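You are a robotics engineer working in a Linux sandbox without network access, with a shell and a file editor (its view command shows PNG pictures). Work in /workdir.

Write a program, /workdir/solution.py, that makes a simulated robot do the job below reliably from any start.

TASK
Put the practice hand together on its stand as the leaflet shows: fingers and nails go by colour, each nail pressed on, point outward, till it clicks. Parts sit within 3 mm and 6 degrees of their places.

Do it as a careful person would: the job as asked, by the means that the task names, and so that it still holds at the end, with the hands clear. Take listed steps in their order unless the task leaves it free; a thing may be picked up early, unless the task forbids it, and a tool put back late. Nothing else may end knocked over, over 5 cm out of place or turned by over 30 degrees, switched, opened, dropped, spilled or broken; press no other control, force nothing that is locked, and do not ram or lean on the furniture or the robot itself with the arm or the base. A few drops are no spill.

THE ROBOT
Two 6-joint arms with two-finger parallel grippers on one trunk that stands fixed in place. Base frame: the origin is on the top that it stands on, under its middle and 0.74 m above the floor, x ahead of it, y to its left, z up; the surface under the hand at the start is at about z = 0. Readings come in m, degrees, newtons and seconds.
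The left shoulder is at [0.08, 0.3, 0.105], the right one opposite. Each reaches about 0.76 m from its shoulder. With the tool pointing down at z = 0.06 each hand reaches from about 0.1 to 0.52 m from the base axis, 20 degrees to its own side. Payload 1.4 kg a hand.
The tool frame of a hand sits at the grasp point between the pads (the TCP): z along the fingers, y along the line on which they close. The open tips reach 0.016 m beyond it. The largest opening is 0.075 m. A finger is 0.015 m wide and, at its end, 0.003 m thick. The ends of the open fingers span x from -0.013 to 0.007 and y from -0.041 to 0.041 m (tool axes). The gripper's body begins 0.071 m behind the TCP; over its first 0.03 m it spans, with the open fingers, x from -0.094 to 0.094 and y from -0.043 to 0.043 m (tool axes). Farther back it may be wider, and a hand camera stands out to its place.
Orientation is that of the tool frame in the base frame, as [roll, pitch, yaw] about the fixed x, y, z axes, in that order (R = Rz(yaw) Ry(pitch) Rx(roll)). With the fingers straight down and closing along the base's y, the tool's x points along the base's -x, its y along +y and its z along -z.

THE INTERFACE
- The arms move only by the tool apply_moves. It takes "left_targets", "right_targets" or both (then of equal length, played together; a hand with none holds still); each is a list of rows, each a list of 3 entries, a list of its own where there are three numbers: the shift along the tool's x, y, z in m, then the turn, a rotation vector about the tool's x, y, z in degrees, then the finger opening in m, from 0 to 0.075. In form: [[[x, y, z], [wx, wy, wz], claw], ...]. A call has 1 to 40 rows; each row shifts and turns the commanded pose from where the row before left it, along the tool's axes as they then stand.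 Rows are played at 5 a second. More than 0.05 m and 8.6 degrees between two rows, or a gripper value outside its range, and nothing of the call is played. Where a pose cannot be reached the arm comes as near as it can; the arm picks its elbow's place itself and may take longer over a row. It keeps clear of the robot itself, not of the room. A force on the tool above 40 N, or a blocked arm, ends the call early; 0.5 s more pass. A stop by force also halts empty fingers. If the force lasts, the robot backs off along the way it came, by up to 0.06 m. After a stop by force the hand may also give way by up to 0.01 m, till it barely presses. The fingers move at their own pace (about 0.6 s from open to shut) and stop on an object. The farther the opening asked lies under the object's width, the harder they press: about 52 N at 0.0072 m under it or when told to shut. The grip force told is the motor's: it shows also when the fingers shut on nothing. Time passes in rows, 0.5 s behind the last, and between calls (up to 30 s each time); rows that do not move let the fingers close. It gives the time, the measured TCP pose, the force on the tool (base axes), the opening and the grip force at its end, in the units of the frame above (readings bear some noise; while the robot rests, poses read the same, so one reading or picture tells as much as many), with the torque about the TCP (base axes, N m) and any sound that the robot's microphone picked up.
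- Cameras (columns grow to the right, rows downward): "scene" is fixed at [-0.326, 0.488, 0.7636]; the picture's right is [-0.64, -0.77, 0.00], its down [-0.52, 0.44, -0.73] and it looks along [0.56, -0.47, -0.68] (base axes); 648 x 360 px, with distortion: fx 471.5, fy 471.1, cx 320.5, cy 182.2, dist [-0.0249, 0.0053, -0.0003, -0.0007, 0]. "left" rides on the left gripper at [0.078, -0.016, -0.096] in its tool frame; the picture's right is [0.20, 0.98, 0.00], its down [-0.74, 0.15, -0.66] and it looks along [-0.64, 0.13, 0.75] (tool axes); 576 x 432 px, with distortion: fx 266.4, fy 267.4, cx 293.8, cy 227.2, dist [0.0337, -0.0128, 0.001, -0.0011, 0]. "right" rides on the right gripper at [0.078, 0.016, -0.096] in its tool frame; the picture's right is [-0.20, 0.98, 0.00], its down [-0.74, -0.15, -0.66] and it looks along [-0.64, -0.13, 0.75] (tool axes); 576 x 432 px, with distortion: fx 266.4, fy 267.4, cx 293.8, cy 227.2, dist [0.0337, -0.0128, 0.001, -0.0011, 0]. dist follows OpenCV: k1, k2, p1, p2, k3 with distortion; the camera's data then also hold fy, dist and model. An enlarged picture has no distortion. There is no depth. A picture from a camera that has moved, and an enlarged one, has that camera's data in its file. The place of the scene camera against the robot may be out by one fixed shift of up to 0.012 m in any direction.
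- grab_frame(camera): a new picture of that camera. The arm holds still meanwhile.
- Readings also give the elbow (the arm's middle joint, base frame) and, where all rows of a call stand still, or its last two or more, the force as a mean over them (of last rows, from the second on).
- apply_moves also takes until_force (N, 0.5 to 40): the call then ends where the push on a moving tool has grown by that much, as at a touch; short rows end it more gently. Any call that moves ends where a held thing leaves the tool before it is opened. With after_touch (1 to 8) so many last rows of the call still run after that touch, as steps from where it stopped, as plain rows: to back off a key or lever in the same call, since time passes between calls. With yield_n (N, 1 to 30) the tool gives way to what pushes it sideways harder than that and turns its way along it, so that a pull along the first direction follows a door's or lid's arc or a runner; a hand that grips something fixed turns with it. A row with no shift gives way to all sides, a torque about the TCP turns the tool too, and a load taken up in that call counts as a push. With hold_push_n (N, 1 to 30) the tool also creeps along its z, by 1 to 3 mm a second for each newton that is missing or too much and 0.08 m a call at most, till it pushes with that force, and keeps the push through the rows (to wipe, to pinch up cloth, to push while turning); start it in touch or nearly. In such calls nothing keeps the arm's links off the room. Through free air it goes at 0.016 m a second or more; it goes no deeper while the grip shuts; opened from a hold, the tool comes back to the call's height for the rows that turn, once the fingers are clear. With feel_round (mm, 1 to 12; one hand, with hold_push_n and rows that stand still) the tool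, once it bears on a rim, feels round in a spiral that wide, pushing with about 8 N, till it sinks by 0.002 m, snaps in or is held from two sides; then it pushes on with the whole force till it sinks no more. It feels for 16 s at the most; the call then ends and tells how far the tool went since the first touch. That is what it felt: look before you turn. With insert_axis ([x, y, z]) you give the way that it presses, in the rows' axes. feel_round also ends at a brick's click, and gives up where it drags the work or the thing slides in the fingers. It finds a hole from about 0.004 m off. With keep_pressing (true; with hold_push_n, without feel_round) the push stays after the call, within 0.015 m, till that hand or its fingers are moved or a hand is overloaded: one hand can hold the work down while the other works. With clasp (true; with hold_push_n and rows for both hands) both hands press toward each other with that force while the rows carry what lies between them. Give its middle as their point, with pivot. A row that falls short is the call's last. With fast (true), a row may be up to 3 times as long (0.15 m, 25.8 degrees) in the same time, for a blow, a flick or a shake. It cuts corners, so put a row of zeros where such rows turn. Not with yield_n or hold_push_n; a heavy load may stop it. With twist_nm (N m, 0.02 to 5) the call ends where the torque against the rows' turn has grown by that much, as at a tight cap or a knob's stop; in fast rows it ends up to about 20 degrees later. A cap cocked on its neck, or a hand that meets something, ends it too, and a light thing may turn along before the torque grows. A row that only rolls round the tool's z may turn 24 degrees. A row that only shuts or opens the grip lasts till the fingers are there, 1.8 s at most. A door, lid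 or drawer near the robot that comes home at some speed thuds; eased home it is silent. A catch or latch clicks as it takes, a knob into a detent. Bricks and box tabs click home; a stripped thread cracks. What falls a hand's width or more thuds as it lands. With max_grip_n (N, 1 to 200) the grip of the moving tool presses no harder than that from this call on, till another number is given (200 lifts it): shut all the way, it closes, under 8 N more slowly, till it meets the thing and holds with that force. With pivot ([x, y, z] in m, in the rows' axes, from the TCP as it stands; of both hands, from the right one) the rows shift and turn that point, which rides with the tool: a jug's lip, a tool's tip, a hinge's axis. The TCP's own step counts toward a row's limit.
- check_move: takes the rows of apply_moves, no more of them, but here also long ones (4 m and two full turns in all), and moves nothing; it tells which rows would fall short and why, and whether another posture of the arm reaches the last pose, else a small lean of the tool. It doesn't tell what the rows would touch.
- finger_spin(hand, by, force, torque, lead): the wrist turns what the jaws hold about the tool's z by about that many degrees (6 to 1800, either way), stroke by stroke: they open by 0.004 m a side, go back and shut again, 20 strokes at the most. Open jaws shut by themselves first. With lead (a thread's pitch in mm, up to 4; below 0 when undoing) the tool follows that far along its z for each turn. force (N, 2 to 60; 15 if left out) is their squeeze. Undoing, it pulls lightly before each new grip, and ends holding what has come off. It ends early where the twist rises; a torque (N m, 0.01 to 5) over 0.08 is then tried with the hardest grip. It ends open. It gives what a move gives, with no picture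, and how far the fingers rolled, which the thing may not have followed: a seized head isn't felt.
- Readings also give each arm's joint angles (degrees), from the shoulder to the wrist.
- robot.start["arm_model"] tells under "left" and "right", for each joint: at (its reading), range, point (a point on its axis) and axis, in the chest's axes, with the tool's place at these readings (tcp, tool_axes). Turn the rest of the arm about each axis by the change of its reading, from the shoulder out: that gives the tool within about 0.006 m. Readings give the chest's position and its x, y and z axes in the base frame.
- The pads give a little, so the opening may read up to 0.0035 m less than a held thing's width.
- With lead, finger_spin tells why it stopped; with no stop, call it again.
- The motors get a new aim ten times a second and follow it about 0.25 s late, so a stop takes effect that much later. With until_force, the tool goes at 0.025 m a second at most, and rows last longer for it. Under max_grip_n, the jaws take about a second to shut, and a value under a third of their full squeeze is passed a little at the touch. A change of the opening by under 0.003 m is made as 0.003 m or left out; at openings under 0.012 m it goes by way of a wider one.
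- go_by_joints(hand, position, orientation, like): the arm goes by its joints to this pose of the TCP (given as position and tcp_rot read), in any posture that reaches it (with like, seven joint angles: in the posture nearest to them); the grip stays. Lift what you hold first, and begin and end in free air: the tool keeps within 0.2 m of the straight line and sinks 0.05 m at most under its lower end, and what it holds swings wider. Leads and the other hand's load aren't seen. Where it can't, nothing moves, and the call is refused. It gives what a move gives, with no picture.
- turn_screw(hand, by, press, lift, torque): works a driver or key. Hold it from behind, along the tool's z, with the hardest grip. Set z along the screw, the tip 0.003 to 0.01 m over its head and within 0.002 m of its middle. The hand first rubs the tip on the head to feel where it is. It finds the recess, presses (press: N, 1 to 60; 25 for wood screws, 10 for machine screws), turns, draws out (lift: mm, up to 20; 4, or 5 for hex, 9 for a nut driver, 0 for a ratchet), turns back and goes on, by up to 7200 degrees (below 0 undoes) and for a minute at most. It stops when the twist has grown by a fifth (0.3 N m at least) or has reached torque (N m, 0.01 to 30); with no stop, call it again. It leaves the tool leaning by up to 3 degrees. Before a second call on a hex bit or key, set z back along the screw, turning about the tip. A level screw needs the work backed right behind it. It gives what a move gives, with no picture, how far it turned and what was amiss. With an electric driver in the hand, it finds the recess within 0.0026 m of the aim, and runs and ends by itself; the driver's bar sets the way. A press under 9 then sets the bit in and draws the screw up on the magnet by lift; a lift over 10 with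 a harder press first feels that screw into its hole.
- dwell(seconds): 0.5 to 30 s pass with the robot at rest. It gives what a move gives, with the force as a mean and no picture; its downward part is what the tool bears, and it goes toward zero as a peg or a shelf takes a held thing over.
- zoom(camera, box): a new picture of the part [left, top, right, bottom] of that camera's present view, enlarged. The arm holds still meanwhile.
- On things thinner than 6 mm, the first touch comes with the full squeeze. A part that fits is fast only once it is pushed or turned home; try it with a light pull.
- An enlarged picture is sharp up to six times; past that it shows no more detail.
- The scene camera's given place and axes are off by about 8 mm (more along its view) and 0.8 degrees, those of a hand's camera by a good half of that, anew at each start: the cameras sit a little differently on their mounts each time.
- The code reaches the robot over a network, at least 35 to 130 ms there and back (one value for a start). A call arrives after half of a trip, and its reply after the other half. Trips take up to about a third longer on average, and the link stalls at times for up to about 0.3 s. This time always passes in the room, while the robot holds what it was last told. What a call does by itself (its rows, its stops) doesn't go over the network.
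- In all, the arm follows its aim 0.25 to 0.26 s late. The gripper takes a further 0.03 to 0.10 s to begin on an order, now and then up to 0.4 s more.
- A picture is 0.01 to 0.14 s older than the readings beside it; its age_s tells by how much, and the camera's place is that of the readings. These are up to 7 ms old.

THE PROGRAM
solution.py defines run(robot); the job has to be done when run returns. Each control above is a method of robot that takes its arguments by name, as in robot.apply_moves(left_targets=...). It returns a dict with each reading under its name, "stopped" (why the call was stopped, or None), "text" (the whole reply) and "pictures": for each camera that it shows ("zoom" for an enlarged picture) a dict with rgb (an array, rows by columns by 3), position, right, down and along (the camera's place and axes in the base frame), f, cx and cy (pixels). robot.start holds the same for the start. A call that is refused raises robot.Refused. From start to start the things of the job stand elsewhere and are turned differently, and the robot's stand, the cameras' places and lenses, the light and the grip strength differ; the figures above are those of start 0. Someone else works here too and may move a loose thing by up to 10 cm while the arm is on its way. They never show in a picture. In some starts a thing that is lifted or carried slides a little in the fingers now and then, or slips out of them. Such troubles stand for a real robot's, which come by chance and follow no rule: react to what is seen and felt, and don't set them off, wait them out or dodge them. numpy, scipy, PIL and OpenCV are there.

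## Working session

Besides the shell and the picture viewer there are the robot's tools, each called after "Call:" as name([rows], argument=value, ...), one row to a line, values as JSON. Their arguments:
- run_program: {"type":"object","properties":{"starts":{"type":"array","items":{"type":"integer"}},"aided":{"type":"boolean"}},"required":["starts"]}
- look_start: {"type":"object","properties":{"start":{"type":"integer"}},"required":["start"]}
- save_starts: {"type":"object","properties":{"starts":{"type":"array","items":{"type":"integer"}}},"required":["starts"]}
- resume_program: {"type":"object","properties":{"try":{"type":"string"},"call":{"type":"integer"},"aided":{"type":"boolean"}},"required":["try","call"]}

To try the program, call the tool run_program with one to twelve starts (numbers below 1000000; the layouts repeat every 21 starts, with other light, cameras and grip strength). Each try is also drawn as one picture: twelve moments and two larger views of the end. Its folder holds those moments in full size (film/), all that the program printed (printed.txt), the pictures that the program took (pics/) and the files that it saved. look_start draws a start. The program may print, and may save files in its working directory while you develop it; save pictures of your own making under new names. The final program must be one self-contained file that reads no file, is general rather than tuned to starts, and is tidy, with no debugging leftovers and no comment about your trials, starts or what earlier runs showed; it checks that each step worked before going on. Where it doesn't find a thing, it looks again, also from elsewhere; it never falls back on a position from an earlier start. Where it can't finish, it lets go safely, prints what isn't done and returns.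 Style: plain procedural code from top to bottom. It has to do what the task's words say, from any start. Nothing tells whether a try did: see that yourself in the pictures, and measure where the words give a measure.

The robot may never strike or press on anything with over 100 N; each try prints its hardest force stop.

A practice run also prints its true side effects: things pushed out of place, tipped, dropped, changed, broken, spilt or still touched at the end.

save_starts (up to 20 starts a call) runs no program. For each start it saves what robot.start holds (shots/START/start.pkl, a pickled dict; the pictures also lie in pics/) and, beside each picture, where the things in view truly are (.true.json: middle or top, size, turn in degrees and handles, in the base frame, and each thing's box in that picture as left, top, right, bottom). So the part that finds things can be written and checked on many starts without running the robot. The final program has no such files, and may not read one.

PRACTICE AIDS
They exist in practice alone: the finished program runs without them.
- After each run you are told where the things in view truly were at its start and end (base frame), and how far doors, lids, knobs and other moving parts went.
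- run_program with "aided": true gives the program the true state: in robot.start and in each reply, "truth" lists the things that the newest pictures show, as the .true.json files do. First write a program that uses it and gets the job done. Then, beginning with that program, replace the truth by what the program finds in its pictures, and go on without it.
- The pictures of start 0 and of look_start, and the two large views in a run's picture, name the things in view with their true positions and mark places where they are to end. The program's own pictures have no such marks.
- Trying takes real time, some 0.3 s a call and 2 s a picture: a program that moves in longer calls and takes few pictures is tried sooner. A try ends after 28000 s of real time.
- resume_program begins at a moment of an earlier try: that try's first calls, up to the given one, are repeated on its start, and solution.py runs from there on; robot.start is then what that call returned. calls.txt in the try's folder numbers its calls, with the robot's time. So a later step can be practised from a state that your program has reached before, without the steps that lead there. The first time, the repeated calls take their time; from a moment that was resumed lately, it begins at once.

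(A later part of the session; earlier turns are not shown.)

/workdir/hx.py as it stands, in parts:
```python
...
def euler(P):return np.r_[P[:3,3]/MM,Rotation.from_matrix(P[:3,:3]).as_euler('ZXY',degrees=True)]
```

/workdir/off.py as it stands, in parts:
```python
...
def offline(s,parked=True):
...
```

```bash
cd /workdir && cat src/70_room.py src/75_finding.py src/80_planning.py
```

```text
# ---------------------------------------------------------------- room to move

MAP_CORNER = np.array([-0.3, -0.9])
MAP_SIZE = np.array([1.3, 1.7])
FINE, COARSE = 2 * MM, 10 * MM
TRAVEL_GAP = 0.018


def cells_of(points, cell):
    """The map cells under points, as a pair of index arrays."""
    index = ((points[..., :2] - MAP_CORNER) / cell).astype(np.int32)
    return tuple(np.clip(index[..., axis], 0, round(MAP_SIZE[axis] / cell) - 1) for axis in (X, Y))


def map_points(cell):
    """The middles of all map cells, on the table."""
    xs, ys = (MAP_CORNER[axis] + (np.arange(round(MAP_SIZE[axis] / cell)) + 0.5) * cell for axis in (X, Y))
    return np.stack(np.broadcast_arrays(xs[:, None], ys, 0.0), -1)


def disc(radius):
    """Squared distances from the middle, in cells, and which of them lie within a radius."""
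    steps = np.arange(-int(radius), int(radius) + 1)
    squares = steps[:, None] ** 2 + steps ** 2
    return squares, (squares <= radius ** 2).astype(np.uint8)


def height_map(job, ignored):
    """How high the known things stand over each fine cell."""
    points = map_points(FINE)
    heights = np.zeros(points.shape[:2], np.float32)
    for body in job.bodies:
        if body.shape is None or body.pose is None or body.hand or any(body is other for other in ignored):
            continue
        for faces, corners in zip(body.shape.solids, body.shape.parts):
            rows, columns = cells_of(carry(body.pose, corners), FINE)
            patch = np.s_[rows.min():rows.max() + 1, columns.min():columns.max() + 1]
            planes = faces @ inverse(body.pose)
            levels = -(points[patch] @ planes[:, :3].T + planes[:, 3]) / (planes[:, Z] + 1e-9)
            top, bottom = levels[..., planes[:, Z] > -1e-9].min(-1), levels[..., planes[:, Z] <= -1e-9].max(-1)
            heights[patch] = np.maximum(heights[patch], np.where(top >= bottom, top, 0))
    return heights


def survey_room(job, ignored=()):
    """Height maps that the jaws, the gripper's body and the middles of the links have to stay above."""
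    heights = height_map(job, ignored)
    step = round(COARSE / FINE)
    coarse = heights.reshape(len(heights) // step, step, -1, step).max((1, 3))
    squares, reach = disc(LINK_RADIUS / COARSE)
    bulge = np.sqrt(np.maximum(LINK_RADIUS ** 2 - squares * COARSE ** 2, 0))
    jaws = cv2.dilate(heights, disc(1)[1])
    return Record(heights=heights, jaws=np.where(jaws > 0, jaws, -3 * MM), body=cv2.dilate(heights, disc(4)[1]) + 3 * MM,
                  links=grey_dilation(coarse, footprint=reach, structure=bulge))


def link_points(arm, q):
    """Middles of balls that cover an arm from above its shoulder to its gripper's body."""
    shoulder, elbow, wrist, neck, tool = links(arm.base, q)
    chain = [carry(shoulder, [(0, 0, z) for z in (0.13, 0.175, 0.22, UPPER_ARM)]),
             carry(elbow, [(x, 0, FOREARM[1]) for x in (0.03, 0.085, 0.14, 0.195, FOREARM[0])]),
             carry(neck, [(-0.03, 0, 0.03), (0, 0, 0), (0.04, 0, 0)])]
    return np.concatenate(chain, -2), tool


def arm_balls(arm, q):
    """Middles of balls that cover a whole arm but for its jaws' ends."""
    chain, tool = link_points(arm, q)
    return np.concatenate([chain, carry(tool, [(-0.06, 0, -0.08), (0.07, 0, -0.095), (-0.02, 0, -0.045)])], -2)


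def clearance(room, arm, q, opening, cargo=None, wide=False):
    """How far an arm at true joint angles (n x 6) stays above things, in m.

    Cargo is points in the tool frame. With wide, the jaws keep as far away as the gripper's body.
    """
    chain, tool = link_points(arm, q)
    jaws = jaw_points(opening) if cargo is None else np.vstack([jaw_points(opening), cargo])
    tests = [(chain, room.links, COARSE), (carry(tool, GRIPPER_POINTS), room.body, FINE),
             (carry(tool, jaws), room.body if wide else room.jaws, FINE)]
    return np.min([(points[..., Z] - heights[cells_of(points, cell)]).min(-1) for points, heights, cell in tests], 0)


def other_arm(job, arm):
    return next(each for each in job.arms if each is not arm)


def travel_gaps(job, room, arm, q):
    """How far an arm at read joint angles (n x 6) stays from things and from the other arm."""
    other = other_arm(job, arm)
    apart = length(arm_balls(arm, q)[:, :, None] - arm_balls(other, other.q)).min((1, 2)) - 2 * LINK_RADIUS
    cargo = None if arm.load is None else carry(arm.load.pose, arm.load.shape.points)
    return np.minimum(apart, clearance(room, arm, q + joint_errors(arm, q), max(arm.opening, arm.grip), cargo, True))


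def plan_travel(job, arm, goal):
    """Read joint angles to sweep through, so as to reach a goal without touching anything; or None."""
    room = survey_room(job)
    start_gap, goal_gap = travel_gaps(job, room, arm, np.array([arm.q, goal]))

    def open_way(start, end, first_gap=1.0, last_gap=1.0):
        q = np.linspace(start, end, int(np.abs(end - start).max() / (1.5 * DEG)) + 3)
        tips = links(arm.base, q)[-1][:, :3, 3]
        needed = np.minimum(first_gap + 0.15 * length(tips - tips[0]), last_gap + 0.15 * length(tips - tips[-1]))
        return bool((travel_gaps(job, room, arm, q) > np.minimum(needed - 2 * MM, TRAVEL_GAP)).all())

    if open_way(arm.q, goal, start_gap, goal_gap):
        return [goal]
    count = 600
    stops = arm.q + job.random.choice([0, 0.25, 0.5, 0.75, 1], (count, 1)) * (goal - arm.q)
    stops += job.random.uniform(0, 1, (count, 1)) ** 2 * (0, 1, 1, 1, 0, 0) * (LOOKOUT - stops)
    stops += job.random.normal(0, 12 * DEG, (count, 6)) * job.random.uniform(0, 1.5, (count, 1))
    stops = stops[(joint_room(stops) > 0) & (travel_gaps(job, room, arm, stops) > 1.5 * TRAVEL_GAP)]
    first, last = [], []
    for stop in stops[np.argsort(effort(stops - arm.q) + effort(stops - goal))[:250]]:
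        leaves, arrives = open_way(arm.q, stop, first_gap=start_gap), open_way(stop, goal, last_gap=goal_gap)
        if leaves and arrives:
            return [stop, goal]
        for one, two in [(stop, end) for end in last[:6]] * leaves + [(start, stop) for start in first[:6]] * arrives:
            if open_way(one, two):
                return [one, two, goal]
        first += [stop] * leaves
        last += [stop] * arrives
    return None


def effort(turns):
    return length(turns * (1, 1.5, 1, 0.6, 0.5, 0.3))


def pass_through(job, arm, stops):
    follow(job, arm, np.vstack([sweep(arm, start, end) for start, end in zip([arm.q] + stops, stops)]))


def travel(job, arm, goal):
    """Go to read joint angles through free air."""
    stops = plan_travel(job, arm, goal)
    if stops is None:
        raise Setback(f"the {arm.side} arm finds no free way")
    pass_through(job, arm, stops)


def park(job, arm):
    """Draw an arm up and turn it a little outward, away from the other arm's work."""
    rest = LOOKOUT + (np.sign(arm.base[Y]) * 15 * DEG, 0, 0, 0, 0, 0)
    if np.abs(arm.q - rest).max() > 3 * DEG:
        travel(job, arm, rest)


def take_vantage(job, arm, points, distance, used=(), steepness=50 * DEG):
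    """Go to where an arm's camera sees points from about a distance and from none of the used directions."""
    count, middle, room = 3000, points.mean(0), survey_room(job)
    turns, tilts, leans, across, up, away = job.random.uniform(
        (-np.pi, -1, -0.8, -0.4, -0.6, 0.8), (np.pi, 0.6, 0.8, 0.4, -0.25, 1.6), (count, 6)).T
    axes = spin(Z, turns) @ DOWN @ spin(Y, tilts) @ spin(X, leans)
    sights = unit(np.c_[across, up, np.ones(count)]) * (away * distance)[:, None]
    tools = shift(*(middle - carry(axes @ arm.camera.pose, sights[:, None])[:, 0]).T) @ axes
    q = readings_for(arm, tools)
    usable = joint_room(q) > 0
    usable[usable] = travel_gaps(job, room, arm, q[usable]) > 0.03
    q, away, eyes = q[usable], away[usable], (tools[usable] @ arm.camera.pose)[:, :3, 3]
    directions = unit(eyes - middle)
    costs = 0.3 * effort(q - arm.q) + 2 * np.abs(away - 1) + 2 * np.abs(np.arcsin(directions[:, Z]) - steepness)
    costs += sum(3 * np.exp(-(length(directions - direction) / 0.6) ** 2) for direction in used)
    for k in np.argsort(costs)[:30]:
        stops = in_sight(job, eyes[k], middle + [(0, 0, 0.03)], [arm.jaws]).all() and plan_travel(job, arm, q[k])
        if stops:
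            pass_through(job, arm, stops)
            return directions[k]
    return None


# ---------------------------------------------------------------- finding things

NAIL_AT_REST = shift(z=5.9 * MM) @ spin(X, -24 * DEG)


def rests_of(body):
    """The ways in which a thing can lie on a level top."""
    if body.kind == "nail":
        rolled = [shift(z=height * MM) @ spin(Y, side * roll * DEG)
                  for height, roll in ((5, 42), (6.2, 170)) for side in (-1, 1)]
        return [NAIL_AT_REST, shift(z=TAB_DEPTH * MM)] + rolled
    return [np.eye(4)]


def try_guesses(job, view, body, guesses, spreads):
    """Fit each guess at a body's pose to a view, and add the fit's quality to its score."""
    for guess in guesses:
        assume(job, body, guess.pose, spreads)
        expected, _, prior = sighting(job, view.camera, body)
        fit = fit_outline(job, view, body, expected, prior)
        if fit:
            guess.pose = view.pose @ fit.pose
            guess.score += fit.quality - 0.005 * fit.surprise ** 2
    guesses.sort(key=lambda guess: -guess.score)


# ---------------------------------------------------------------- choosing grasps
# Few grasps reach both where a part lies and its seat. Where none does, the part is put down on a
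# free spot and taken anew, by either hand. Costs count in such steps.

PAD = np.array([1.1, 0, 9.5]) * MM
# By kind: the part's width, the jaws' opening and their squeeze in N; how far it is lifted, how high it
# hovers before it is seated, how far it may then be rolled, and the point of it that goes in first.
HANDLING = {
    "palm": Record(width=0.046, opening=0.066, squeeze=40, rise=0.026, hover=0.020, roll=6 * DEG, key=(0, 0, 0)),
    "finger": Record(width=0.017, opening=0.030, squeeze=30, rise=0.028, hover=0.024, roll=16 * DEG, key=(0, 0, 0)),
    "nail": Record(width=0.015, opening=0.025, squeeze=50, rise=0.024, hover=0.0083, roll=4 * DEG,
                   key=(0, TAB_MIDDLE * MM, -TAB_DEPTH * MM))}


def jaw_poses(turns, tilts, leans, width):
    """Tool poses round a thing of some width at the origin, with the jaws' lowest corner level with it.

    A tilt is about the closing line and lifts the camera; a lean is across it and lifts one jaw.
    """
    depth = 6 * MM * (np.cos(tilts) + np.abs(np.sin(tilts)))
    height = np.abs(np.sin(leans)) * width / 2
    return shift(z=height) @ spin(Z, turns) @ spin(X, leans) @ shift(z=depth) @ DOWN @ spin(Y, tilts) @ shift(*-PAD)


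def grasps_of(body):
    """Tool poses in a part's frame that take it across its width, and what each costs for its lean."""
    if body.kind == "palm":
        places, most_tilt, most_lean = (-45, -54, -62), 36, 0
    elif body.kind == "finger":
        places, most_tilt, most_lean = (0.55 * SLOT_PLACES[body.colour] + 3,), 36, 32
    else:
        places, most_tilt, most_lean = (-2.5,), 54, 32
    places, turns, tilts, leans = combinations(places, (-90, 90), np.arange(-most_tilt, most_tilt + 1, 9),
                                               np.arange(-most_lean, most_lean + 1, 8))
    floors = np.minimum(0.6 - 0.2 * np.abs(leans), -0.8) - np.abs(tilts) / 45 if body.kind == "nail" else 2.5
    tools = shift(0, places * MM, floors * MM) @ jaw_poses(turns * DEG, tilts * DEG, leans * DEG, HANDLING[body.kind].width)
    gripper = carry(tools, np.vstack([jaw_points(HANDLING[body.kind].width + 5 * MM), GRIPPER_POINTS]))
    fits = (gap_to_shape(body, gripper) > 0).all(-1) | (body.kind != "palm")
    return Record(tools=tools[fits], costs=((leans / 16) ** 2 * 0.6 + np.abs(places - places[0]) / 60)[fits])


def gap_to_shape(body, points):
    return np.min([gap_to(faces, points) for faces in body.shape.solids], 0)


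def strain(room, arm, body, tools, reserve=0.0):
    """What it costs an arm to work on a part at tool poses: endless where it is out of reach or blocked."""
    flat, handling = tools.reshape(-1, 4, 4), HANDLING[body.kind]
    q = joints_for(arm.base, np.stack([flat, raised(flat, handling.rise)]))
    spare = joint_room(q - joint_errors(arm, q)).min(0) + reserve
    gaps = np.full(len(flat), -1.0)
    for index in np.array_split(np.flatnonzero(spare > 0), len(flat) // 4000 + 1):
        gaps[index] = clearance(room, arm, q[0, index], handling.opening) + reserve / DEG * MM
    costs = np.exp(-np.abs(spare) / (3 * DEG)) + 0.5 * np.exp(-np.abs(gaps) / (1.5 * MM))
    costs += 0.3 * ((np.arcsin(flat[:, Z, X]) - 8 * DEG) / (40 * DEG)) ** 4
    return np.where(gaps > 0, costs, np.inf).reshape(tools.shape[:-2])


def seat_of(body):
    return place_of(body.parent) @ body.seat


def seats_for(body):
    """The seat on the parent, also rolled a little either way, and what each roll costs."""
    handling, shares = HANDLING[body.kind], np.linspace(-1, 1, 5)
    key = shift(*handling.key)
    return body.seat @ key @ spin(Y, shares * handling.roll) @ inverse(key), 1.2 * shares ** 2


def seat_costs(room, arm, body, grasps, reserve=0.0):
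    """What it costs an arm to seat a part that it holds by any of some grasps (seats x grasps)."""
    seats, costs = seats_for(body)
    tools = (place_of(body.parent) @ seats)[:, None] @ grasps
    tilts, leans = np.arcsin(grasps[:, Z, X]), np.arcsin(grasps[:, Z, Y])
    fussiness = 1.2 if body.kind == "nail" else 0.3
    costs = costs[:, None] + fussiness * (((tilts - 5 * DEG) / (28 * DEG)) ** 2 + (leans / (20 * DEG)) ** 4)
    return costs + strain(room, arm, body, tools, reserve)


def family_of(job, body):
    """A body and all that sits on it."""
    return [body] + [each for part in job.parts if part.parent is body and part.seated for each in family_of(job, part)]


def free_spots(job, room, body, count):
    """Poses in which a part could lie on bare table, well away from all else."""
    crowded = cv2.dilate(((room.heights > 0) | ~job.table).astype(np.uint8), disc(0.016 / FINE)[1])
    places = map_points(FINE)[crowded == 0]
    places = places[np.min([length(places - arm.base * (1, 1, 0)) for arm in job.arms], 0) < 0.55]
    places = places[job.random.integers(len(places), size=6 * count)]
    spots = shift(*places.T) @ spin(Z, job.random.uniform(-np.pi, np.pi, len(places))) @ rests_of(body)[0]
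    return spots[~crowded[cells_of(carry(spots, body.shape.points), FINE)].any(-1)][:count]


def plan_for(job, body):
    """What it costs to finish a part from each grasp of each arm, and from each of some free spots."""
    grasps, family = grasps_of(body), family_of(job, body)
    room, seat_room = survey_room(job, family), survey_room(job, family + [body.parent] * (body.kind == "nail"))
    spots = free_spots(job, room, body, 60000 // len(grasps.tools))[:600]
    held = np.array([seat_costs(seat_room, arm, body, grasps.tools).min(0) for arm in job.arms])
    at_spots = np.stack([strain(room, arm, body, spots[:, None] @ grasps.tools) for arm in job.arms], 1)
    for _ in range(3):
        lying = np.sort((at_spots + grasps.costs + held).reshape(len(spots), -1), 1)[:, :2].mean(1) + 1
        held = np.minimum(held, (at_spots + lying[:, None, None]).min(0))
    return Record(room=room, seat_room=seat_room, grasps=grasps.tools, spots=spots, held=held + grasps.costs, lying=lying)


def pick_costs(job, plan, body, poses):
    """What it costs to finish a part that lies at poses (... x 4 x 4), by each arm and grasp (... x 2 x grasps)."""
    return np.stack([strain(plan.room, arm, body, poses[..., None, :, :] @ plan.grasps) for arm in job.arms], -2) + plan.held
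```

```bash
cd /workdir && cat src/85_handling.py src/86_helping.py src/90_job.py; cat build.py
```

```text
# ---------------------------------------------------------------- handling

def come_over(job, arm, body, tool):
    """Travel to above a tool pose for a part, as far back as the arm can reach."""
    park(job, other_arm(job, arm))
    q = readings_for(arm, np.array(approach(body, tool)))
    travel(job, arm, q[0] if joint_room(q[0]) > -JOINT_RESERVE / 2 else path_through(arm, approach(body, tool)[1:])[0])


def expect(job, arm, body):
    """Look at a thing that the next move depends on."""
    if not look_at(job, arm.camera, body):
        body.seen = False
        raise Setback(f"the {body.name} is not where it was")


def check_load(job, arm):
    """Measure how a part lies in the jaws, where it may have slid or swung."""
    body = arm.load
    for slide in (1, 4):
        loosen(job, body, slide * spread(0.8, 0.05, 0.8, 0.6, 3, 0.3), PAD)
        if look_at(job, arm.camera, body):
            return True
    return False


def take_hold(job, arm, body, squeeze):
    """Shut the jaws on a part that lies between them."""
    width = HANDLING[body.kind].width
    set_opening(job, arm, 0.0, squeeze)
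    if not 0.7 * width < arm.opening < width + 4 * MM:
        body.seen = False
        raise Setback(f"the jaws missed the {body.name}")
    arm.width = arm.opening
    attach(job, body, arm, spread(0.8, 0.5, 0.8, 3, 3, 3))
    middle = carry(inverse(body.pose), [PAD])[0] * (0, 1, 1)
    body.pose = shift(y=-carry(body.pose, [middle])[0, Y]) @ body.pose
    body.seated = False
    if body.kind == "palm":
        body.shape = palm_shape(arm.opening)


def pick(job, arm, body, grasp, squeeze=None):
    handling = HANDLING[body.kind]
    arm.grip = handling.opening
    come_over(job, arm, body, body.pose @ grasp)
    expect(job, arm, body)
    glide(job, arm, raised(body.pose @ grasp, handling.rise))
    look_at(job, arm.camera, body)
    glide(job, arm, raised(body.pose @ grasp, MM), 0.006)
    home_in(job, arm, PAD, carry(body.pose @ grasp, [PAD])[0], 0.5 * MM if body.kind == "nail" else MM)
    take_hold(job, arm, body, squeeze or handling.squeeze)
    glide(job, arm, raised(tool_pose(arm), handling.rise), 0.008)
    check_load(job, arm)


def let_go(job, arm):
    """Open the jaws, rise clear of the part and see how it lies."""
    body = arm.load
    set_opening(job, arm, min(arm.width + (0.02 if body.kind == "palm" else 0.009), WIDE_OPEN))
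    detach(job, arm, np.zeros(6))
    loosen(job, body, spread(1, 1, 2, 4, 4, 3), spot_at(arm, PAD))
    glide(job, arm, raised(tool_pose(arm), HANDLING[body.kind].rise), 0.008)
    set_opening(job, arm, max(arm.grip, 0.05))
    body.seen = look_at(job, arm.camera, body)


def put_down(job, arm, spot):
    body = arm.load
    come_over(job, arm, body, spot @ inverse(body.pose))
    check_load(job, arm)
    glide(job, arm, raised(spot @ inverse(body.pose), 0.01))
    glide(job, arm, spot @ inverse(body.pose), 0.003, free=False)
    let_go(job, arm)


def aim_at_seat(job, arm, seat):
    """Bring the held part from above its parent to just over a seat on it, by eye."""
    body = arm.load
    handling = HANDLING[body.kind]

    def goal():
        return place_of(body.parent) @ seat

    glide(job, arm, raised(goal() @ inverse(body.pose), handling.rise))
    check_load(job, arm)
    look_at(job, arm.camera, body.parent)
    glide(job, arm, raised(goal() @ inverse(body.pose), handling.hover + MM), 0.006)
    for again in (True, False):
        key, drop = carry(body.pose, [handling.key])[0], 2.5 * MM
        home_in(job, arm, key, carry(raised(goal(), handling.hover - drop), [handling.key])[0], 0.25 * MM, drop)
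        if again:
            look_at(job, arm.camera, body.parent)
    return key


def height_over_seat(body):
    key = [HANDLING[body.kind].key]
    return (carry(place_of(body), key) - carry(seat_of(body), key))[0, Z]


def set_in(job, arm, seat):
    """Lower the held palm onto its pins, or the held finger into its socket."""
    body = arm.load
    come_over(job, arm, body, place_of(body.parent) @ seat @ inverse(body.pose))
    expect(job, arm, body.parent)
    key = aim_at_seat(job, arm, seat)
    sink(job, arm, 6 * MM)
    glide(job, arm, raised(place_of(body.parent) @ seat @ inverse(body.pose), -MM), 0.003, free=False)
    press(job, arm, key, (3, 6))
    loosen(job, body, spread(1, 0.1, 1, 1, 5, 1), PAD)
    look_at(job, arm.camera, body)
    if height_over_seat(body) > 0.01:
        raise Setback(f"the {body.name} did not go in")
    let_go(job, arm)


# ---------------------------------------------------------------- parts that lie badly

def middle_of(body):
    return (body.shape.corners.min(0) + body.shape.corners.max(0)) / 2


def tip_of_part(pose):
    """How far a part is tipped from upright."""
    return np.arccos(np.clip(pose[..., Z, Z], -1, 1))


def lowest_of(body, poses):
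    return carry(poses, body.shape.corners)[..., Z].min(-1)


def set_upright(job, body):
    """Take a part that lies on its side or back, and put it down as nearly upright as the wrist allows."""
    handling, room = HANDLING[body.kind], survey_room(job, [body])
    middle = carry(body.pose, [middle_of(body) * (0, 1, 0)])[0]
    floor = max(lowest_of(body, body.pose), 0) + 1.5 * MM
    offsets, turns, tilts = combinations((-4 * MM, 0, 4 * MM), (-np.pi / 2, np.pi / 2), np.arange(-39, 40, 6) * DEG)
    tools = shift(*middle[:2], floor) @ spin(Z, heading(body.pose)) @ shift(y=offsets) @ jaw_poses(turns, tilts, 0, 0)
    pick_cost = np.array([strain(room, arm, body, tools) for arm in job.arms])
    count = 6000
    places = free_spots(job, room, body, count, 0.035)[:, :2, 3]
    turns, tilts, leans = job.random.uniform((-np.pi, -0.75, -0.9), (np.pi, 0.75, 0.9), (len(places), 3)).T
    ends = shift(*places.T, 4 * MM) @ jaw_poses(turns, tilts, leans * job.random.integers(0, 2, len(places)), handling.opening)
    end_cost = np.array([strain(room, arm, body, ends) for arm in job.arms]) + length(places - middle[:2])
    lying = ends[:, None] @ inverse(tools) @ body.pose
    left_over = tip_of_part(lying @ inverse(rests_of(body)[0]))
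    costs = 8 * left_over + (lowest_of(body, lying) - 4 * MM) / (6 * MM) + end_cost[:, :, None] + pick_cost[:, None]
    if not np.isfinite(costs).any():
        return False
    which, end, grasp = np.unravel_index(costs.argmin(), costs.shape)
    arm = job.arms[which]
    say('upright', arm.side, 'left over', left_over[end, grasp] / DEG, 'lowest', lowest_of(body, lying[end, grasp]) / MM, offsets[grasp])
    pick(job, arm, body, inverse(body.pose) @ tools[grasp], squeeze=H.squeeze)
    tool = raised(ends[end], max(-lowest_of(body, ends[end] @ body.pose), -2 * MM))
    come_over(job, arm, body, tool)
    glide(job, arm, raised(tool, 0.01))
    glide(job, arm, tool, 0.003, free=False)
    say('down', euler(place_of(body)), tr(body))
    if left_over[end, grasp] > 45 * DEG:
        away = unit(-place_of(body)[:2, Z])
        for k, (a, d) in enumerate(((0, 2), (7, 3), (14, 5), (21, 7), (28, 8))):
            glide(job, arm, shift(*a * MM * away, -d * MM) @ tool, 0.003, free=False)
            look_at(job, arm.camera, body) if 0 else snap(job, arm.camera, corners_of(body), .01)
            say('stroke', mmdeg(step_between(tool, tool_pose(arm))), tr(body))
    let_go(job, arm)
    body.seen = False
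    return True


def space_map(job, room):
    """How far each fine cell is from all things and from the end of the bare table."""
    return cv2.distanceTransform(((room.heights == 0) & job.table).astype(np.uint8), cv2.DIST_L2, 5) * FINE


def drag_routes(job, plan, body):
    """Shifts that take a part along the bare table toward where it can be picked up, the best first."""
    space, outline_points = space_map(job, plan.room), carry(body.pose, body.shape.points)
    least = min(space[cells_of(outline_points, FINE)].min(), 0.015) - FINE

    def passable(starts, ends):
        steps = np.linspace(starts, ends, 16)[..., None, :] + outline_points[:, :2]
        return space[cells_of(steps, FINE)].min((0, -1)) >= least

    middle = carry(body.pose, [middle_of(body)])[0]
    goals = carry(plan.spots[:300], [middle_of(body)])[:, 0, :2] - middle[:2]
    goals = goals[passable(goals, goals)]
    turned = [shift(*(goals + middle[:2]).T) @ spin(Z, angle * DEG) @ shift(*-middle[:2]) @ body.pose for angle in (-20, 20)]
    costs = np.max([pick_costs(job, plan, body, poses).min((1, 2)) for poses in turned], 0) + 10 * length(goals)
    goals, costs = goals[np.argsort(costs)[:25]], np.sort(costs)[:25]
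    stops = job.random.uniform(-0.3, 0.3, (500, 2))
    stops = np.vstack([goals, stops[length(stops) > 0.04]])
    stops = stops[passable(np.zeros_like(stops), stops)]
    onward = [np.where(passable(stops, stops * 0 + goal), cost + 10 * (length(goal - stops) - length(goal)), np.inf)
              + 2 * (length(goal - stops) > 0) for goal, cost in zip(goals, costs)]
    costs = np.min(onward, 0) + 10 * length(stops) + 5 * np.min([length(goal - stops) for goal in goals], 0)
    return stops[np.argsort(costs)][np.isfinite(np.sort(costs))]


def drag_tools(job, room, arm, touch, route):
    """Tool poses that draw shut jaws' tips along a route from a point, as upright as the arm can reach."""
    points = touch + np.linspace(0, 1, 7)[:, None] * np.r_[route, 0]
    bearings = np.arctan2(*(points - arm.base).T[[Y, X]])
    turns, tilts, leans = job.random.uniform((-2, -0.7, -1.05), (2, 0.7, 1.05), (500, 3)).T
    tools = shift(*points.T)[:, None] @ spin(Z, bearings)[:, None] @ jaw_poses(turns, tilts, leans, 5 * MM)
    q = joints_for(arm.base, np.concatenate([raised(tools[[0, -1]], 0.02), tools]))
    usable = joint_room(q - joint_errors(arm, q)).min(0) > 2 * DEG
    usable[usable] = clearance(room, arm, q[:, usable], 0.0).min(0) > 3 * MM
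    return tools[:, np.where(usable, tools[0, :, Z, Z], 1).argmin()] if usable.any() else None


def drag(job, plan, body):
    """Draw a part that no grasp reaches across the table, with the shut jaws resting on it."""
    middle = carry(body.pose, [middle_of(body)])[0]
    top = height_map(job, [each for each in job.bodies if each is not body])
    for route in drag_routes(job, plan, body)[:40]:
        for arm in sorted(job.arms, key=lambda each: length(each.base - middle)):
            nearer = unit((arm.base - middle) * (1, 1, 0)) * 0.02 * (body.kind == "palm")
            touch = np.r_[(middle + nearer)[:2], top[cells_of(middle + nearer, FINE)] + 2 * MM * (body.kind == "palm")]
            tools = drag_tools(job, plan.room, arm, touch, route)
            if tools is None:
                continue
            say('drag', arm.side, route, 'touch', touch * 1000, euler(tools[0]), joints_for(arm.base, tools[0]) / DEG)
            arm.grip = 0.0
            held = inverse(body.pose) @ tools[0]
            come_over(job, arm, body, tools[0])
            look_at(job, arm.camera, body)
            tools = body.pose @ held @ inverse(tools[0]) @ tools
            glide(job, arm, raised(tools[0], 0.015))
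            glide(job, arm, tools[0], 0.004, free=False)
            push(job, arm, [tools[0]] * 2, TIP, H.force)
            say('touch', mmdeg(step_between(tools[0], tool_pose(arm))), tr(body))
            for start, end in zip(tools, tools[1:]):
                push(job, arm, line_between(start, end, 0.008), TIP, H.force)
                snap(job, job.scene, [spot_at(arm, TIP)], .1)
                say('dragging', mmdeg(step_between(end, tool_pose(arm))), spot_at(arm, TIP) * 1000, tr(body))
            push(job, arm, [tool_pose(arm)] * 2, TIP, 0)
            glide(job, arm, raised(tool_pose(arm), 0.02))
            body.pose, body.seen = shift(*route) @ body.pose, False
            return True
    return False

# ---------------------------------------------------------------- the job

def new_camera(job, name):
    picture = job.robot.start["pictures"][name]
    camera = new_body(job, name, "camera")
    camera.focal, camera.centre = picture["f"], np.array([picture["cx"], picture["cy"]])
    camera.size = np.array(picture["rgb"].shape[1::-1], float)
    camera.nominal = picture_pose(picture)
    return camera


def new_arm(job, side, base):
    start = job.robot.start
    read = read_pose(start, side)
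    opening = float(np.clip(start[side + "_opening"], 0, WIDE_OPEN))
    q = joints_for(np.array(base), read)
    arm = Record(side=side, base=np.array(base), q=q, aim=q, lags=np.outer((-1, 1), FRICTION_BAND), play=0.0,
                 errors=np.r_[USUAL_BIAS, np.zeros(6), BASE_PLAY], opening=opening, grip=opening, load=None,
                 slots=claim_slots(job, np.r_[BIAS_SPREAD, SLACK_SPREAD, 0.06 * DEG]), width=0.0)
    arm.jaws = new_body(job, side + " jaws", "jaws")
    assume(job, arm.jaws, np.eye(4), np.zeros(6), arm)
    arm.camera = new_camera(job, side)
    arm.camera.nominal = inverse(read) @ arm.camera.nominal
    assume(job, arm.camera, arm.camera.nominal, spread(5, 5, 5, 0.4, 0.4, 0.4), arm)
    return arm


def new_job(robot):
    job = Record(robot=robot, covariance=np.zeros((0, 0)), bodies=[], clicks=0, random=np.random.default_rng(0))
    job.arms = [new_arm(job, "left", (0.06, 0.3, 0.105)), new_arm(job, "right", (0.06, -0.3, 0.105))]
    job.scene = new_camera(job, "scene")
    assume(job, job.scene, job.scene.nominal, spread(10, 10, 10, 0.7, 0.7, 0.7))
    job.trunk = new_body(job, "trunk", "trunk", trunk_shape())
    job.trunk.pose = np.eye(4)
    job.leaflet = new_body(job, "leaflet", "leaflet", leaflet_shape())
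    job.stand = new_body(job, "stand", "stand", stand_shape())
    job.holder = new_body(job, "tip holder", "holder", holder_shape())
    job.palm = new_body(job, "palm", "palm", palm_shape())
    job.fingers = [new_body(job, colour + " finger", "finger", finger_shape(colour), colour) for colour in COLOURS]
    job.nails = [new_body(job, colour + " nail", "nail", nail_shape(colour), colour) for colour in COLOURS]
    job.palm.parent, job.palm.seat = job.stand, seat_on_stand()
    for finger, nail in zip(job.fingers, job.nails):
        finger.parent, finger.seat = job.palm, seat_on_palm(finger.colour)
        nail.parent, nail.seat = finger, seat_on_finger(nail.colour)
    job.parts = [job.palm] + job.fingers + job.nails
    return job

import glob,sys
s=''.join(open(f).read() for f in sorted(glob.glob('/workdir/src/*.py'))).rstrip()+'\n'
open('/workdir/v/all.py','w').write(s)
if len(sys.argv)>1:open(sys.argv[1],'w').write(s)
```

```bash
cd /workdir && cat hx.py ex.py off.py mock.py t2.py; cat solution.py
```

```text
"dev harness: the program's source plus logging"
import glob,os,sys,time,pickle
SRC=os.environ.get('SRC','/workdir/src')
exec(compile(''.join(open(f).read() for f in sorted(glob.glob(SRC+'/*.py'))),'/workdir/v/all.py','exec'),globals())
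np.set_printoptions(precision=1,suppress=True,linewidth=200)
H=Record(calls=0,n=0,truth={},t=0,log=None,save=True,views=[],quiet=False,force=4,squeeze=6)
def say(*a):
    if H.log is None:H.log=open('log.txt','w')
    print('[%.0f]'%H.t,*a,file=H.log,flush=True)
def mmdeg(v):return np.r_[v[:3]/MM,v[3:]/DEG]
class Spy:
    def __init__(s,r):s.r=r;s.start=r.start;s.Refused=r.Refused;s.note(r.start)
    def note(s,r):
        for o in r.get('truth') or []:H.truth[o['name']]=o
        H.t=r.get('t',H.t);return r
    def __getattr__(s,k):
        def f(**kw):
            H.calls+=1;r=s.note(getattr(s.r,k)(**kw))
            if r.get('stopped'):say('STOPPED',r['stopped'])
            for l in r['text'].split('\n'):
                if not l.startswith(('left','right','t:','chest')) and k not in('zoom','grab_frame') and l.strip() and l!=r.get('stopped'):say('TEXT',l[:200])
            return r
        return f
def overlay(job,view,body,pose,col=(0,255,255),im=None):
    if im is None:im=np.ascontiguousarray((255*view.image[:,:,::-1]**.75).astype(np.uint8))
    line=outline(job,view,body,pose)
    for u in project(view,carry(pose,line.points)):cv2.circle(im,tuple(int(round(x*8)) for x in u),9,col,-1,cv2.LINE_AA,3)
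    return im
_fit=fit_outline
def fit_outline(job,view,body,expected,prior,start=None):
    f=_fit(job,view,body,expected,prior,start)
    if H.quiet:return f
    H.n+=1
    if f:say('fit',H.n,view.camera.name,body.name,'m%.2f n%d s%.1f'%(f.match,f.count,f.surprise),mmdeg(step_between(view.pose@expected,view.pose@f.pose)))
    else:say('fit',H.n,view.camera.name,body.name,None)
    if H.save:
        im=overlay(job,view,body,expected,(255,0,0))
        if f:overlay(job,view,body,f.pose,im=im)
        cv2.imwrite('f%03d.jpg'%H.n,im)
        if f and H.save==2:pickle.dump(dict(image=(view.image*255+.5).astype(np.uint8),focal=view.focal,centre=view.centre,size=view.size,pose=view.pose,name=body.name,rel=f.pose,match=f.match,held=body.hand is not None),open('f%03d.pkl'%H.n,'wb'))
    return f
def snap(job,camera,points=None,margin=.02):
    v=take_view(job,camera) if points is None else view_of(job,camera,np.array(points),margin);H.n+=1
    cv2.imwrite('f%03d.jpg'%H.n,(255*v.image[:,:,::-1]**.75).astype(np.uint8));say('snap',H.n);return v
def tname(b):return {'stand':'hand stand','holder':'tip holder','palm':'practice palm','leaflet':'leaflet'}.get(b.kind) or b.colour+(' almond nail' if b.kind=='nail' else ' ball thumb' if b.colour=='red' else ' ball finger')
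def tpose(b):
    o=H.truth[tname(b)];T=shift(*o['centre'])@spin(Z,o['yaw']*DEG)
    if b.kind=='nail':return T@(spin(X,-o['tilt']*DEG) if o['tilt']<35 else spin(Y,o['tilt']*DEG))
    T=T@shift(z=-o['size'][2]/2)
    if b.kind=='palm':return T@shift(.0072,.0029)
    if b.kind=='finger':return T@shift(0,-o['size'][1]/2+.0064)
    return T
def tdiff(b):return mmdeg(step_between(tpose(b),place_of(b)))

def jump(job,arm,T):
    q=readings_for(arm,T);assert joint_room(q)>-.05,q/DEG
    return follow(job,arm,sweep(arm,arm.q,q))
def _pack(v,job):
    if isinstance(v,Record):
        for i,a in enumerate(job.arms):
            if v is a:return ('@arm',i)
        for i,b in enumerate(job.bodies):
            if v is b:return ('@body',i)
        return ('@rec',{k:_pack(x,job) for k,x in vars(v).items() if not callable(x)})
    if isinstance(v,list):return [_pack(x,job) for x in v]
    if isinstance(v,dict):return {k:_pack(x,job) for k,x in v.items() if k not in('pictures','arm_model')}
    return v
def _unpack(v,job):
    if isinstance(v,tuple) and len(v)==2 and isinstance(v[0],str) and v[0][:1]=='@':
        return job.arms[v[1]] if v[0]=='@arm' else job.bodies[v[1]] if v[0]=='@body' else Record(**_unpack(v[1],job))
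    if isinstance(v,list):return [_unpack(x,job) for x in v]
    if isinstance(v,dict):return {k:_unpack(x,job) for k,x in v.items()}
    return v
def checkpoint(job):
    d=lambda r,skip:{k:_pack(v,job) for k,v in vars(r).items() if k not in skip}
    pickle.dump(dict(job=d(job,('robot','bodies','arms')),arms=[d(a,()) for a in job.arms],bodies=[d(b,('shape',)) for b in job.bodies],truth=H.truth,n=H.n),open('ck%d.pkl'%H.calls,'wb'));say('CHECKPOINT',H.calls)
def restore(robot,path):
    s=pickle.load(open('/workdir/runs/'+path,'rb'))
    job=new_job(Record(start=pickle.load(open('/workdir/shots/0/start.pkl','rb'))));job.robot=robot and Spy(robot)
    for r,d in zip([job]+job.arms+job.bodies,[s['job']]+s['arms']+s['bodies']):vars(r).update(_unpack(d,job))
    H.truth=s['truth'];H.n=s['n'];H.calls=int(path.split('ck')[-1][:-4]);return job
def hull_table(job):
    pts=[corners_of(b) for b in job.parts+[job.stand,job.holder] if b.pose is not None]+[np.array([[.06,.4,0],[.06,-.4,0],[0,0,0]])]
    r,c=cells_of(np.vstack(pts),FINE);m=np.zeros(map_points(FINE).shape[:2],np.uint8)
    cv2.fillConvexPoly(m,cv2.convexHull(np.c_[c,r].astype(np.int32)),1);job.table=cv2.dilate(m,disc(25)[1])>0
def tr(b):
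    o=H.truth[tname(b)];return 'T %s yaw %d tilt %d'%(np.array(o['centre'])*1000,o['yaw'],o['tilt'])
def euler(P):return np.r_[P[:3,3]/MM,Rotation.from_matrix(P[:3,:3]).as_euler('ZXY',degrees=True)]
from hx import *
def begin(robot):
    job=new_job(Spy(robot))
    for a in job.arms:
        follow(job,a,sweep(a,a.q,np.r_[a.q[0],LOOKOUT[1:]]));calibrate_camera(job,a)
        follow(job,a,sweep(a,a.q,LOOKOUT+(np.sign(a.base[Y])*15*DEG,0,0,0,0,0)))
    snap(job,job.scene)
    for a in job.arms:snap(job,a.camera)
    for b in [job.leaflet,job.stand,job.holder]+job.parts:
        if tname(b) in H.truth:assume(job,b,tpose(b),spread(3,3,.3,.3,.3,2) if b.kind!='nail' else spread(3,3,1,3,3,3));b.seen=True
    hull_table(job);return job
def tour(job,a,bs,dist=.22):
    park(job,other_arm(job,a));used=[]
    for b in bs:
        d=take_vantage(job,a,corners_of(b),dist,used)
        if d is not None:used.append(d);look_at(job,a.camera,b)
def identify(job,a,b,n=3):
    o=H.truth[tname(b)];c=np.array(o['centre']);gs=[]
    for k,r in enumerate(rests_of(b)):
        for t in (0,np.pi):
            P=spin(Z,o['yaw']*DEG+t)@r;P[:3,3]=c;gs.append(Record(pose=P,score=0,tag='%d/%d'%(k,t)))
    used=[];save=H.save
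    for k in range(n):
        used.append(take_vantage(job,a,c[None],.18,used,40*DEG));assume(job,b,gs[0].pose,spread(3,3,3,10,10,10))
        v=view_of(job,a.camera,corners_of(b),.012);H.save=False;H.quiet=True
        try_guesses(job,v,b,gs,spread(2,2,2,8,8,8) if k==0 else spread(1.5,1.5,1.5,4,4,4));H.save=save;H.quiet=False
        say('guesses',b.name,[(g.tag,round(g.score,2)) for g in gs[:5]])
        assume(job,b,gs[0].pose,spread(2,2,2,3,3,3));observe(job,v,b)
    say('identified',b.name,euler(b.pose),tr(b))
def best_grasp(job,b,tools,extra=0,arms=None):
    room=survey_room(job,[b]);arms=arms or job.arms
    c=np.array([strain(room,a,b,b.pose@tools)+awkwardness(b.pose@tools)+extra for a in arms]);assert np.isfinite(c).any()
    i,g=np.unravel_index(c.argmin(),c.shape);return arms[i],tools[g]
"offline jobs built from the saved starts and their truth"
from hx import *
import json,hx
def all_truth(lay):
    T={}
    for f in sorted(glob.glob('/workdir/shots/*/pics/000_*.true.json')):
        if int(f.split('/')[3])%21==lay:
            for o in json.load(open(f))['things']:T[o['name']]=o
    extra='/workdir/v/truth%d.json'%lay
    if os.path.exists(extra):
        for o in json.load(open(extra)):T.setdefault(o['name'],o)
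    return T
def offline(s,parked=True):
    job=new_job(Record(start=pickle.load(open(f'/workdir/shots/{s}/start.pkl','rb'))));H.truth=all_truth(s%21)
    for b in job.bodies:
        if b.shape is not None and b.kind!='trunk':
            if tname(b) in H.truth:assume(job,b,tpose(b),spread(1,1,1,1,1,1))
            else:print(s,'missing',b.name)
    if parked:
        for a in job.arms:a.q=a.aim=LOOKOUT+(np.sign(a.base[Y])*15*DEG,0,0,0,0,0)
    return job
"a kinematic stand-in for the robot, with perfect sight: smoke tests only"
from hx import *
import hx,off
class Mock:
    class Refused(Exception):pass
    def __init__(s,n):
        s.w=off.offline(n,False);s.start=dict(s.w.robot.start);s.start['truth']=list(H.truth.values());s.t=0
        s.T={a.side:read_pose(s.start,a.side) for a in s.w.arms};s.open={'left':.075,'right':.075};s.held={};s.heard=''
        s.by={b.name:b for b in s.w.bodies}
        for b in s.w.parts:
            if b.kind=='nail' and H.truth[tname(b)]['tilt']>35:b.pose=shift(*b.pose[:2,3])@spin(Z,heading(b.pose))@NAIL_AT_REST
        hx._fit=s.fit;H.save=False
    def arm(s,side):return s.w.arms[side=='right']
    def reply(s):
        r=dict(stopped=None,text='',t=s.t,heard=s.heard);s.heard=''
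        for k,T in s.T.items():
            r[k+'_position']=T[:3,3];r[k+'_tcp_rot']=Rotation.from_matrix(T[:3,:3]).as_euler('xyz',degrees=True);r[k+'_opening']=s.open[k]
        return r
    def apply_moves(s,**kw):
        for side in s.T:
            rows=kw.get(side+'_targets',[]);assert len(rows)<=40,len(rows);a=s.arm(side)
            for d,w,g in rows:
                assert length(np.array(d))<=.05 and length(np.array(w))<=8.6 and 0<=g<=.075
                old=tool_pose(a);s.T[side]=s.T[side]@nudged(np.eye(4),np.r_[d,np.array(w)*DEG]);a.q=joints_for(a.base,s.T[side]);s.t+=.2
                assert np.isfinite(a.q).all();T=tool_pose(a)
                if side in s.held:
                    b,rel=s.held[side];b.pose=T@rel
                    if g>s.open[side]:
                        del s.held[side];e=step_between(b.parent.pose@b.seat,b.pose)
                        if length(e[:2])<.004:b.pose=b.parent.pose@b.seat;s.heard='snap'*(b.kind=='nail')
                        else:b.pose=shift(*b.pose[:2,3])@spin(Z,heading(b.pose))@rests_of(b)[0]
                    else:continue
                p=carry(T,[PAD])
                if g<.002 and s.open[side]>.012:
                    b=min(s.w.parts,key=lambda b:gap_to_shape(b,carry(inverse(b.pose),p))[0])
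                    if gap_to_shape(b,carry(inverse(b.pose),p))[0]<.005:
                        s.held[side]=(b,inverse(T)@b.pose);s.open[side]=.026 if b.kind=='nail' and abs(s.held[side][1][1,1])>.7 else HANDLING[b.kind].width;continue
                if g<.002:
                    for b in s.w.parts:
                        if gap_to_shape(b,carry(inverse(b.pose)@old,[TIP]))[0]<.005:b.pose=shift(*(carry(T,[TIP])-carry(old,[TIP]))[0,:2])@b.pose
                s.open[side]=g
        return s.reply()
    def zoom(s,camera,box):
        c=s.by[camera];P=c.nominal if camera=='scene' else s.T[camera]@c.nominal;k=c.size[0]/(box[2]-box[0]);r=s.reply()
        r['pictures']={'zoom':dict(rgb=np.zeros((int(c.size[1]),int(c.size[0]),3),np.uint8),position=P[:3,3],right=P[:3,0],down=P[:3,1],along=P[:3,2],f=c.focal*k,cx=(c.centre[0]-box[0])*k,cy=(c.centre[1]-box[1])*k)}
        return r
    def fit(s,job,view,body,expected,prior,start=None):
        pose=inverse(place_of(s.by[view.camera.name]))@place_of(s.by[body.name]);n=len(outline(job,view,body,pose).points)
        if n<12:return None
        e=step_between(expected,pose)
        return Record(pose=pose,seen=pose,information=np.diag(1/spread(.2,.2,.5,.5,.5,.5)**2),surprise=min(np.sqrt(e@np.linalg.solve(prior,e)),3),match=1,count=n,quality=1-length(e[3:]))
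if __name__=='__main__':
    import runpy;os.makedirs('/workdir/v/mock',exist_ok=True);os.chdir('/workdir/v/mock')
    for n in sys.argv[1:]:
        H.log=open('log%s.txt'%n,'w');H.calls=0;t=time.time();m=Mock(int(n));runpy.run_path('/workdir/solution.py')['run'](m)
        print(n,'calls',H.calls,'robot s %d'%m.t,'cpu %d'%(time.time()-t),''.join('+' if length(step_between(b.parent.pose@b.seat,b.pose))<1e-6 else '-' for b in m.w.parts),flush=True)
from off import *
def chain(job,b):
    plan=plan_for(job,b);P=b.pose;out=[]
    for step in range(5):
        c=pick_costs(job,plan,b,P)
        if not np.isfinite(c).any():
            if not np.isfinite(plan.held).any():return out+['NOSEAT']
            out+=['NOPICK>'];P=plan.spots[plan.lying.argmin()];continue
        i,g=np.unravel_index(c.argmin(),c.shape);a=job.arms[i];G=plan.grasps[g];l=round(abs(np.arcsin(G[2,1]))/DEG)
        out.append('%s%+d'%(a.side[0],round(np.arcsin(G[2,0])/DEG))+('/%d'%l if l else ''))
        s=seat_costs(plan.seat_room,a,b,G[None])[:,0]
        d=strain(plan.room,a,b,plan.spots@G)+plan.lying
        if s.min()<=d.min():return out+['R'*abs(s.argmin()-2)+'(%.1f)'%s.min()*int(s.min()>1)]
        P=plan.spots[d.argmin()]
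    return out+['LOOP']
for s in map(int,sys.argv[1:]):
    job=offline(s);hull_table(job);t=time.time();o=[]
    for b in job.parts:
        if b.kind=='nail' and H.truth[tname(b)]['tilt']>100:b.pose=shift(*b.pose[:2,3])@spin(Z,heading(b.pose))@NAIL_AT_REST
        o.append(''.join(chain(job,b)));b.pose=seat_of(b);b.seated=True
    print(s,' '.join(o),'%.0fs'%(time.time()-t),flush=True)
import sys; sys.path.insert(0,'/workdir')
from ex import *
import traceback
def near_arm(job,b):return min(job.arms,key=lambda a:abs(length(b.pose[:2,3]-a.base[:2])-.33))
def refind(job,b):
    a=near_arm(job,b);park(job,other_arm(job,a));snap(job,job.scene)
    if b.kind=='nail':identify(job,a,b,2)
    else:assume(job,b,tpose(b),spread(3,3,.3,.3,.3,2));tour(job,a,[b,b],.28)
def run(robot):
    job=begin(robot);L,R=job.arms
    for a in (R,L):
        near=sorted(job.fingers,key=lambda b:abs(length(b.pose[:2,3]-a.base[:2])-.33))[:2]
        tour(job,a,near+near+[job.stand])
        say(a.side,a.errors[:6]/DEG)
    odd=[n for n in job.nails if H.truth[tname(n)]['tilt']!=24 or H.truth[tname(n)]['centre'][2]>.007]
    for n in odd:refind(job,n)
    checkpoint(job)
    for b in job.parts:
      try:
        if any(b is o for o in odd) and tip_of_part(b.pose)>33*DEG:
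            say('UPRIGHT',b.name,set_upright(job,b));refind(job,b);checkpoint(job)
        for k in range(2):
          if length(b.pose[:2,3])>.5:
            plan=plan_for(job,b);plan.held=np.minimum(plan.held,9)
            if not np.isfinite(pick_costs(job,plan,b,b.pose)).any():
                refind(job,b);say('DRAG',b.name,drag(job,plan,b));refind(job,b);checkpoint(job)
      except Exception as e:
        say('EXC',traceback.format_exc()[-500:])
        for a in job.arms:
            if a.load:let_go(job,a)
```

View /workdir/start0/pics/000_scene.png

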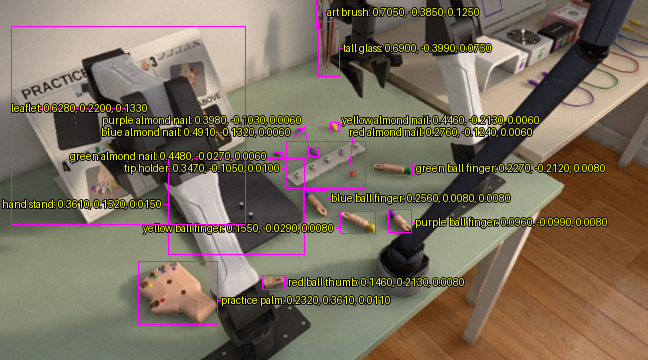

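```bash
cd /workdir && ls runs runs/011_start1 shots/1 shots/1/pics v | head -150; cat mont.py; cat sv1.py
```

```text
runs:
002_start1
004_start1
005_start0
006_start0
007_start0
008_start0
009_start20
009_start41
011_start0
011_start108
011_start13
011_start2
011_start20
011_start4
011_start416
011_start9
012_start1
012_start18
012_start20
013_start1
014_start18
014_start20
015_start0
016_start10
017_start10
017_start19
018_start19
019_start19
020_start19
021_start19
022_start19
023_start19
024_start19
025_start2
025_start4
025_start7
026_start1
026_start13
026_start7

shots/1:
pics
start.pkl

shots/1/pics:
000_left.json
000_left.png
000_left.true.json
000_right.json
000_right.png
000_right.true.json
000_scene.json
000_scene.png
000_scene.true.json

v:
009_start20.pkl
009_start41.pkl
a.png
all.py
b.png
c.png
fing.pkl
mock
mounts.pkl
nailsets.pkl
nailshape.pkl
o1.txt
o2.txt
palm.pkl
scenes0.png
scenes1.png
scenes2.png
scenes3.png
truth.txt
import sys,cv2,numpy as np,glob
def mont(fs,out,cols=3,w=None):
    ims=[cv2.imread(f) if isinstance(f,str) else f for f in fs]
    W=w or max(i.shape[1] for i in ims); H=int(W*max(i.shape[0]/i.shape[1] for i in ims))+1
    cells=[]
    for f,i in zip(fs,ims):
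        i=cv2.resize(i,(W,int(i.shape[0]*W/i.shape[1])),interpolation=cv2.INTER_AREA if W<i.shape[1] else cv2.INTER_CUBIC)
        o=np.zeros((H,W,3),np.uint8);o[:i.shape[0]]=i
        if isinstance(f,str):cv2.putText(o,f.split('/')[-1][:-4],(4,14),0,.45,(255,255,255),1)
        cells.append(o)
    while len(cells)%cols:cells.append(cells[0]*0)
    cv2.imwrite(out,np.vstack([np.hstack(cells[i:i+cols]) for i in range(0,len(cells),cols)]))
if __name__=='__main__':
    mont(sys.argv[4:],sys.argv[1],int(sys.argv[2]),int(sys.argv[3]) or None)
from core import *
from mont import mont
HUE={'red':358,'yellow':46,'green':143,'blue':219,'purple':277}
def table_gain(imgs):
    px=np.concatenate([i[::3,::3].reshape(-1,3) for i in imgs]);px=px[(px.max(1)<.93)&(px[:,1]>.25)]
    c=np.log(px[:,[0,2]]/px[:,1:2]+1e-3);c=c[(c.sum(1)<-.17)&(c[:,0]<.03)&(c>-.5).all(1)]
    m=np.median(c,0)
    return np.exp(np.array([-.14-m[0],0,-.16-m[1]])).astype(np.float32),m
def classify(img):
    H,S,V=cv2.split(cv2.cvtColor(img,cv2.COLOR_RGB2HSV));out={}
    for c,h in HUE.items():
        dh=np.abs((H-h+180)%360-180)
        w,s={'red':(13,.5),'yellow':(11,.48),'green':(25,.38),'blue':(18,.45),'purple':(22,.35)}[c]
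        out[c]=(dh<w)&(S>s)&(V>.14)
    out['skin']=(np.abs(H-21)<11)&(S>.22)&(S<.68)&(V>.2)&~out['red']&~out['yellow']
    out['table']=(np.abs(H-112)<50)&(S>.06)&(S<.33)&(V>.15)
    return out
if __name__=='__main__':
    ims=[]
    for run in sorted(glob.glob('runs/011_start*')):
        V=views(run[5:],'survey,tile,scene0')
        for cam in ('scene','left','right'):
            g=[v for v in V if v.cam==cam];gain,m=table_gain([v.img for v in g]);print(run,cam,m)
            if cam=='scene':v=g[5]
            else:v=g[len(g)//2]
            if cam==('left' if '13' not in run else 'right'):continue
            M=classify(v.img*gain);o=(v.img*gain*120).astype(np.uint8)
            for c,col in dict(red=(255,0,0),yellow=(255,255,0),green=(0,255,0),blue=(0,80,255),purple=(255,0,255),skin=(255,190,160),table=(40,90,90)).items():o[M[c]]=col
            ims.append(o[:,:,::-1])
    mont(ims,'v/a.png',4,400)ls: cannot access 'runs/011_start1': No such file or directory
```

```bash
cd /workdir && python3 mont.py v/a.png 3 560 shots/{1,2,4,6,7,14,15,16,13}/pics/000_scene.png && python3 - <<'E'
from off import *
for s in (1,2,4,6,7,14,15,16):
    job=offline(s)
    print(s,'palm',euler(job.palm.pose)[[0,1,3]],'stand',euler(job.stand.pose)[[0,1,3]],'leaflet',euler(job.leaflet.pose)[[0,1,3]], 'holder',euler(job.holder.pose)[[0,1,3]] if job.holder.pose is not None else None)
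E
```

```text
1 palm [719.5  83.1  -6. ] stand [508. -66.   9.] leaflet [ 580. -344.  175.] holder [245. -47.  -0.]
2 palm [ 746.5 -125.7   49. ] stand [494. -21.  -3.] leaflet [ 446. -352. -178.] holder [254. -72.  -4.]
4 palm [ 749.9   94.5 -128. ] stand [511.  15.   4.] leaflet [ 552. -259. -176.] holder [245. -47.  -0.]
6 palm [738.9   5.2  46. ] stand [498. -61.   1.] leaflet [ 455. -334. -173.] holder [245. -47.  -0.]
7 palm [ 714.  -35. -162.] stand [480. -54.  -1.] leaflet [ 590. -332.  172.] holder [217. -74.  -7.]
14 palm [ 747.2   82.4 -125. ] stand [493. -23.  -0.] leaflet [ 536. -321. -170.] holder [245. -47.  -0.]
15 palm [747.3  47.3 115. ] stand [488. -37.   5.] leaflet [ 513. -322. -176.] holder [245. -47.  -0.]
16 palm [754.7 -79.3 -65. ] stand [492. -23.   1.] leaflet [ 517. -346. -174.] holder [245. -47.  -0.]
```

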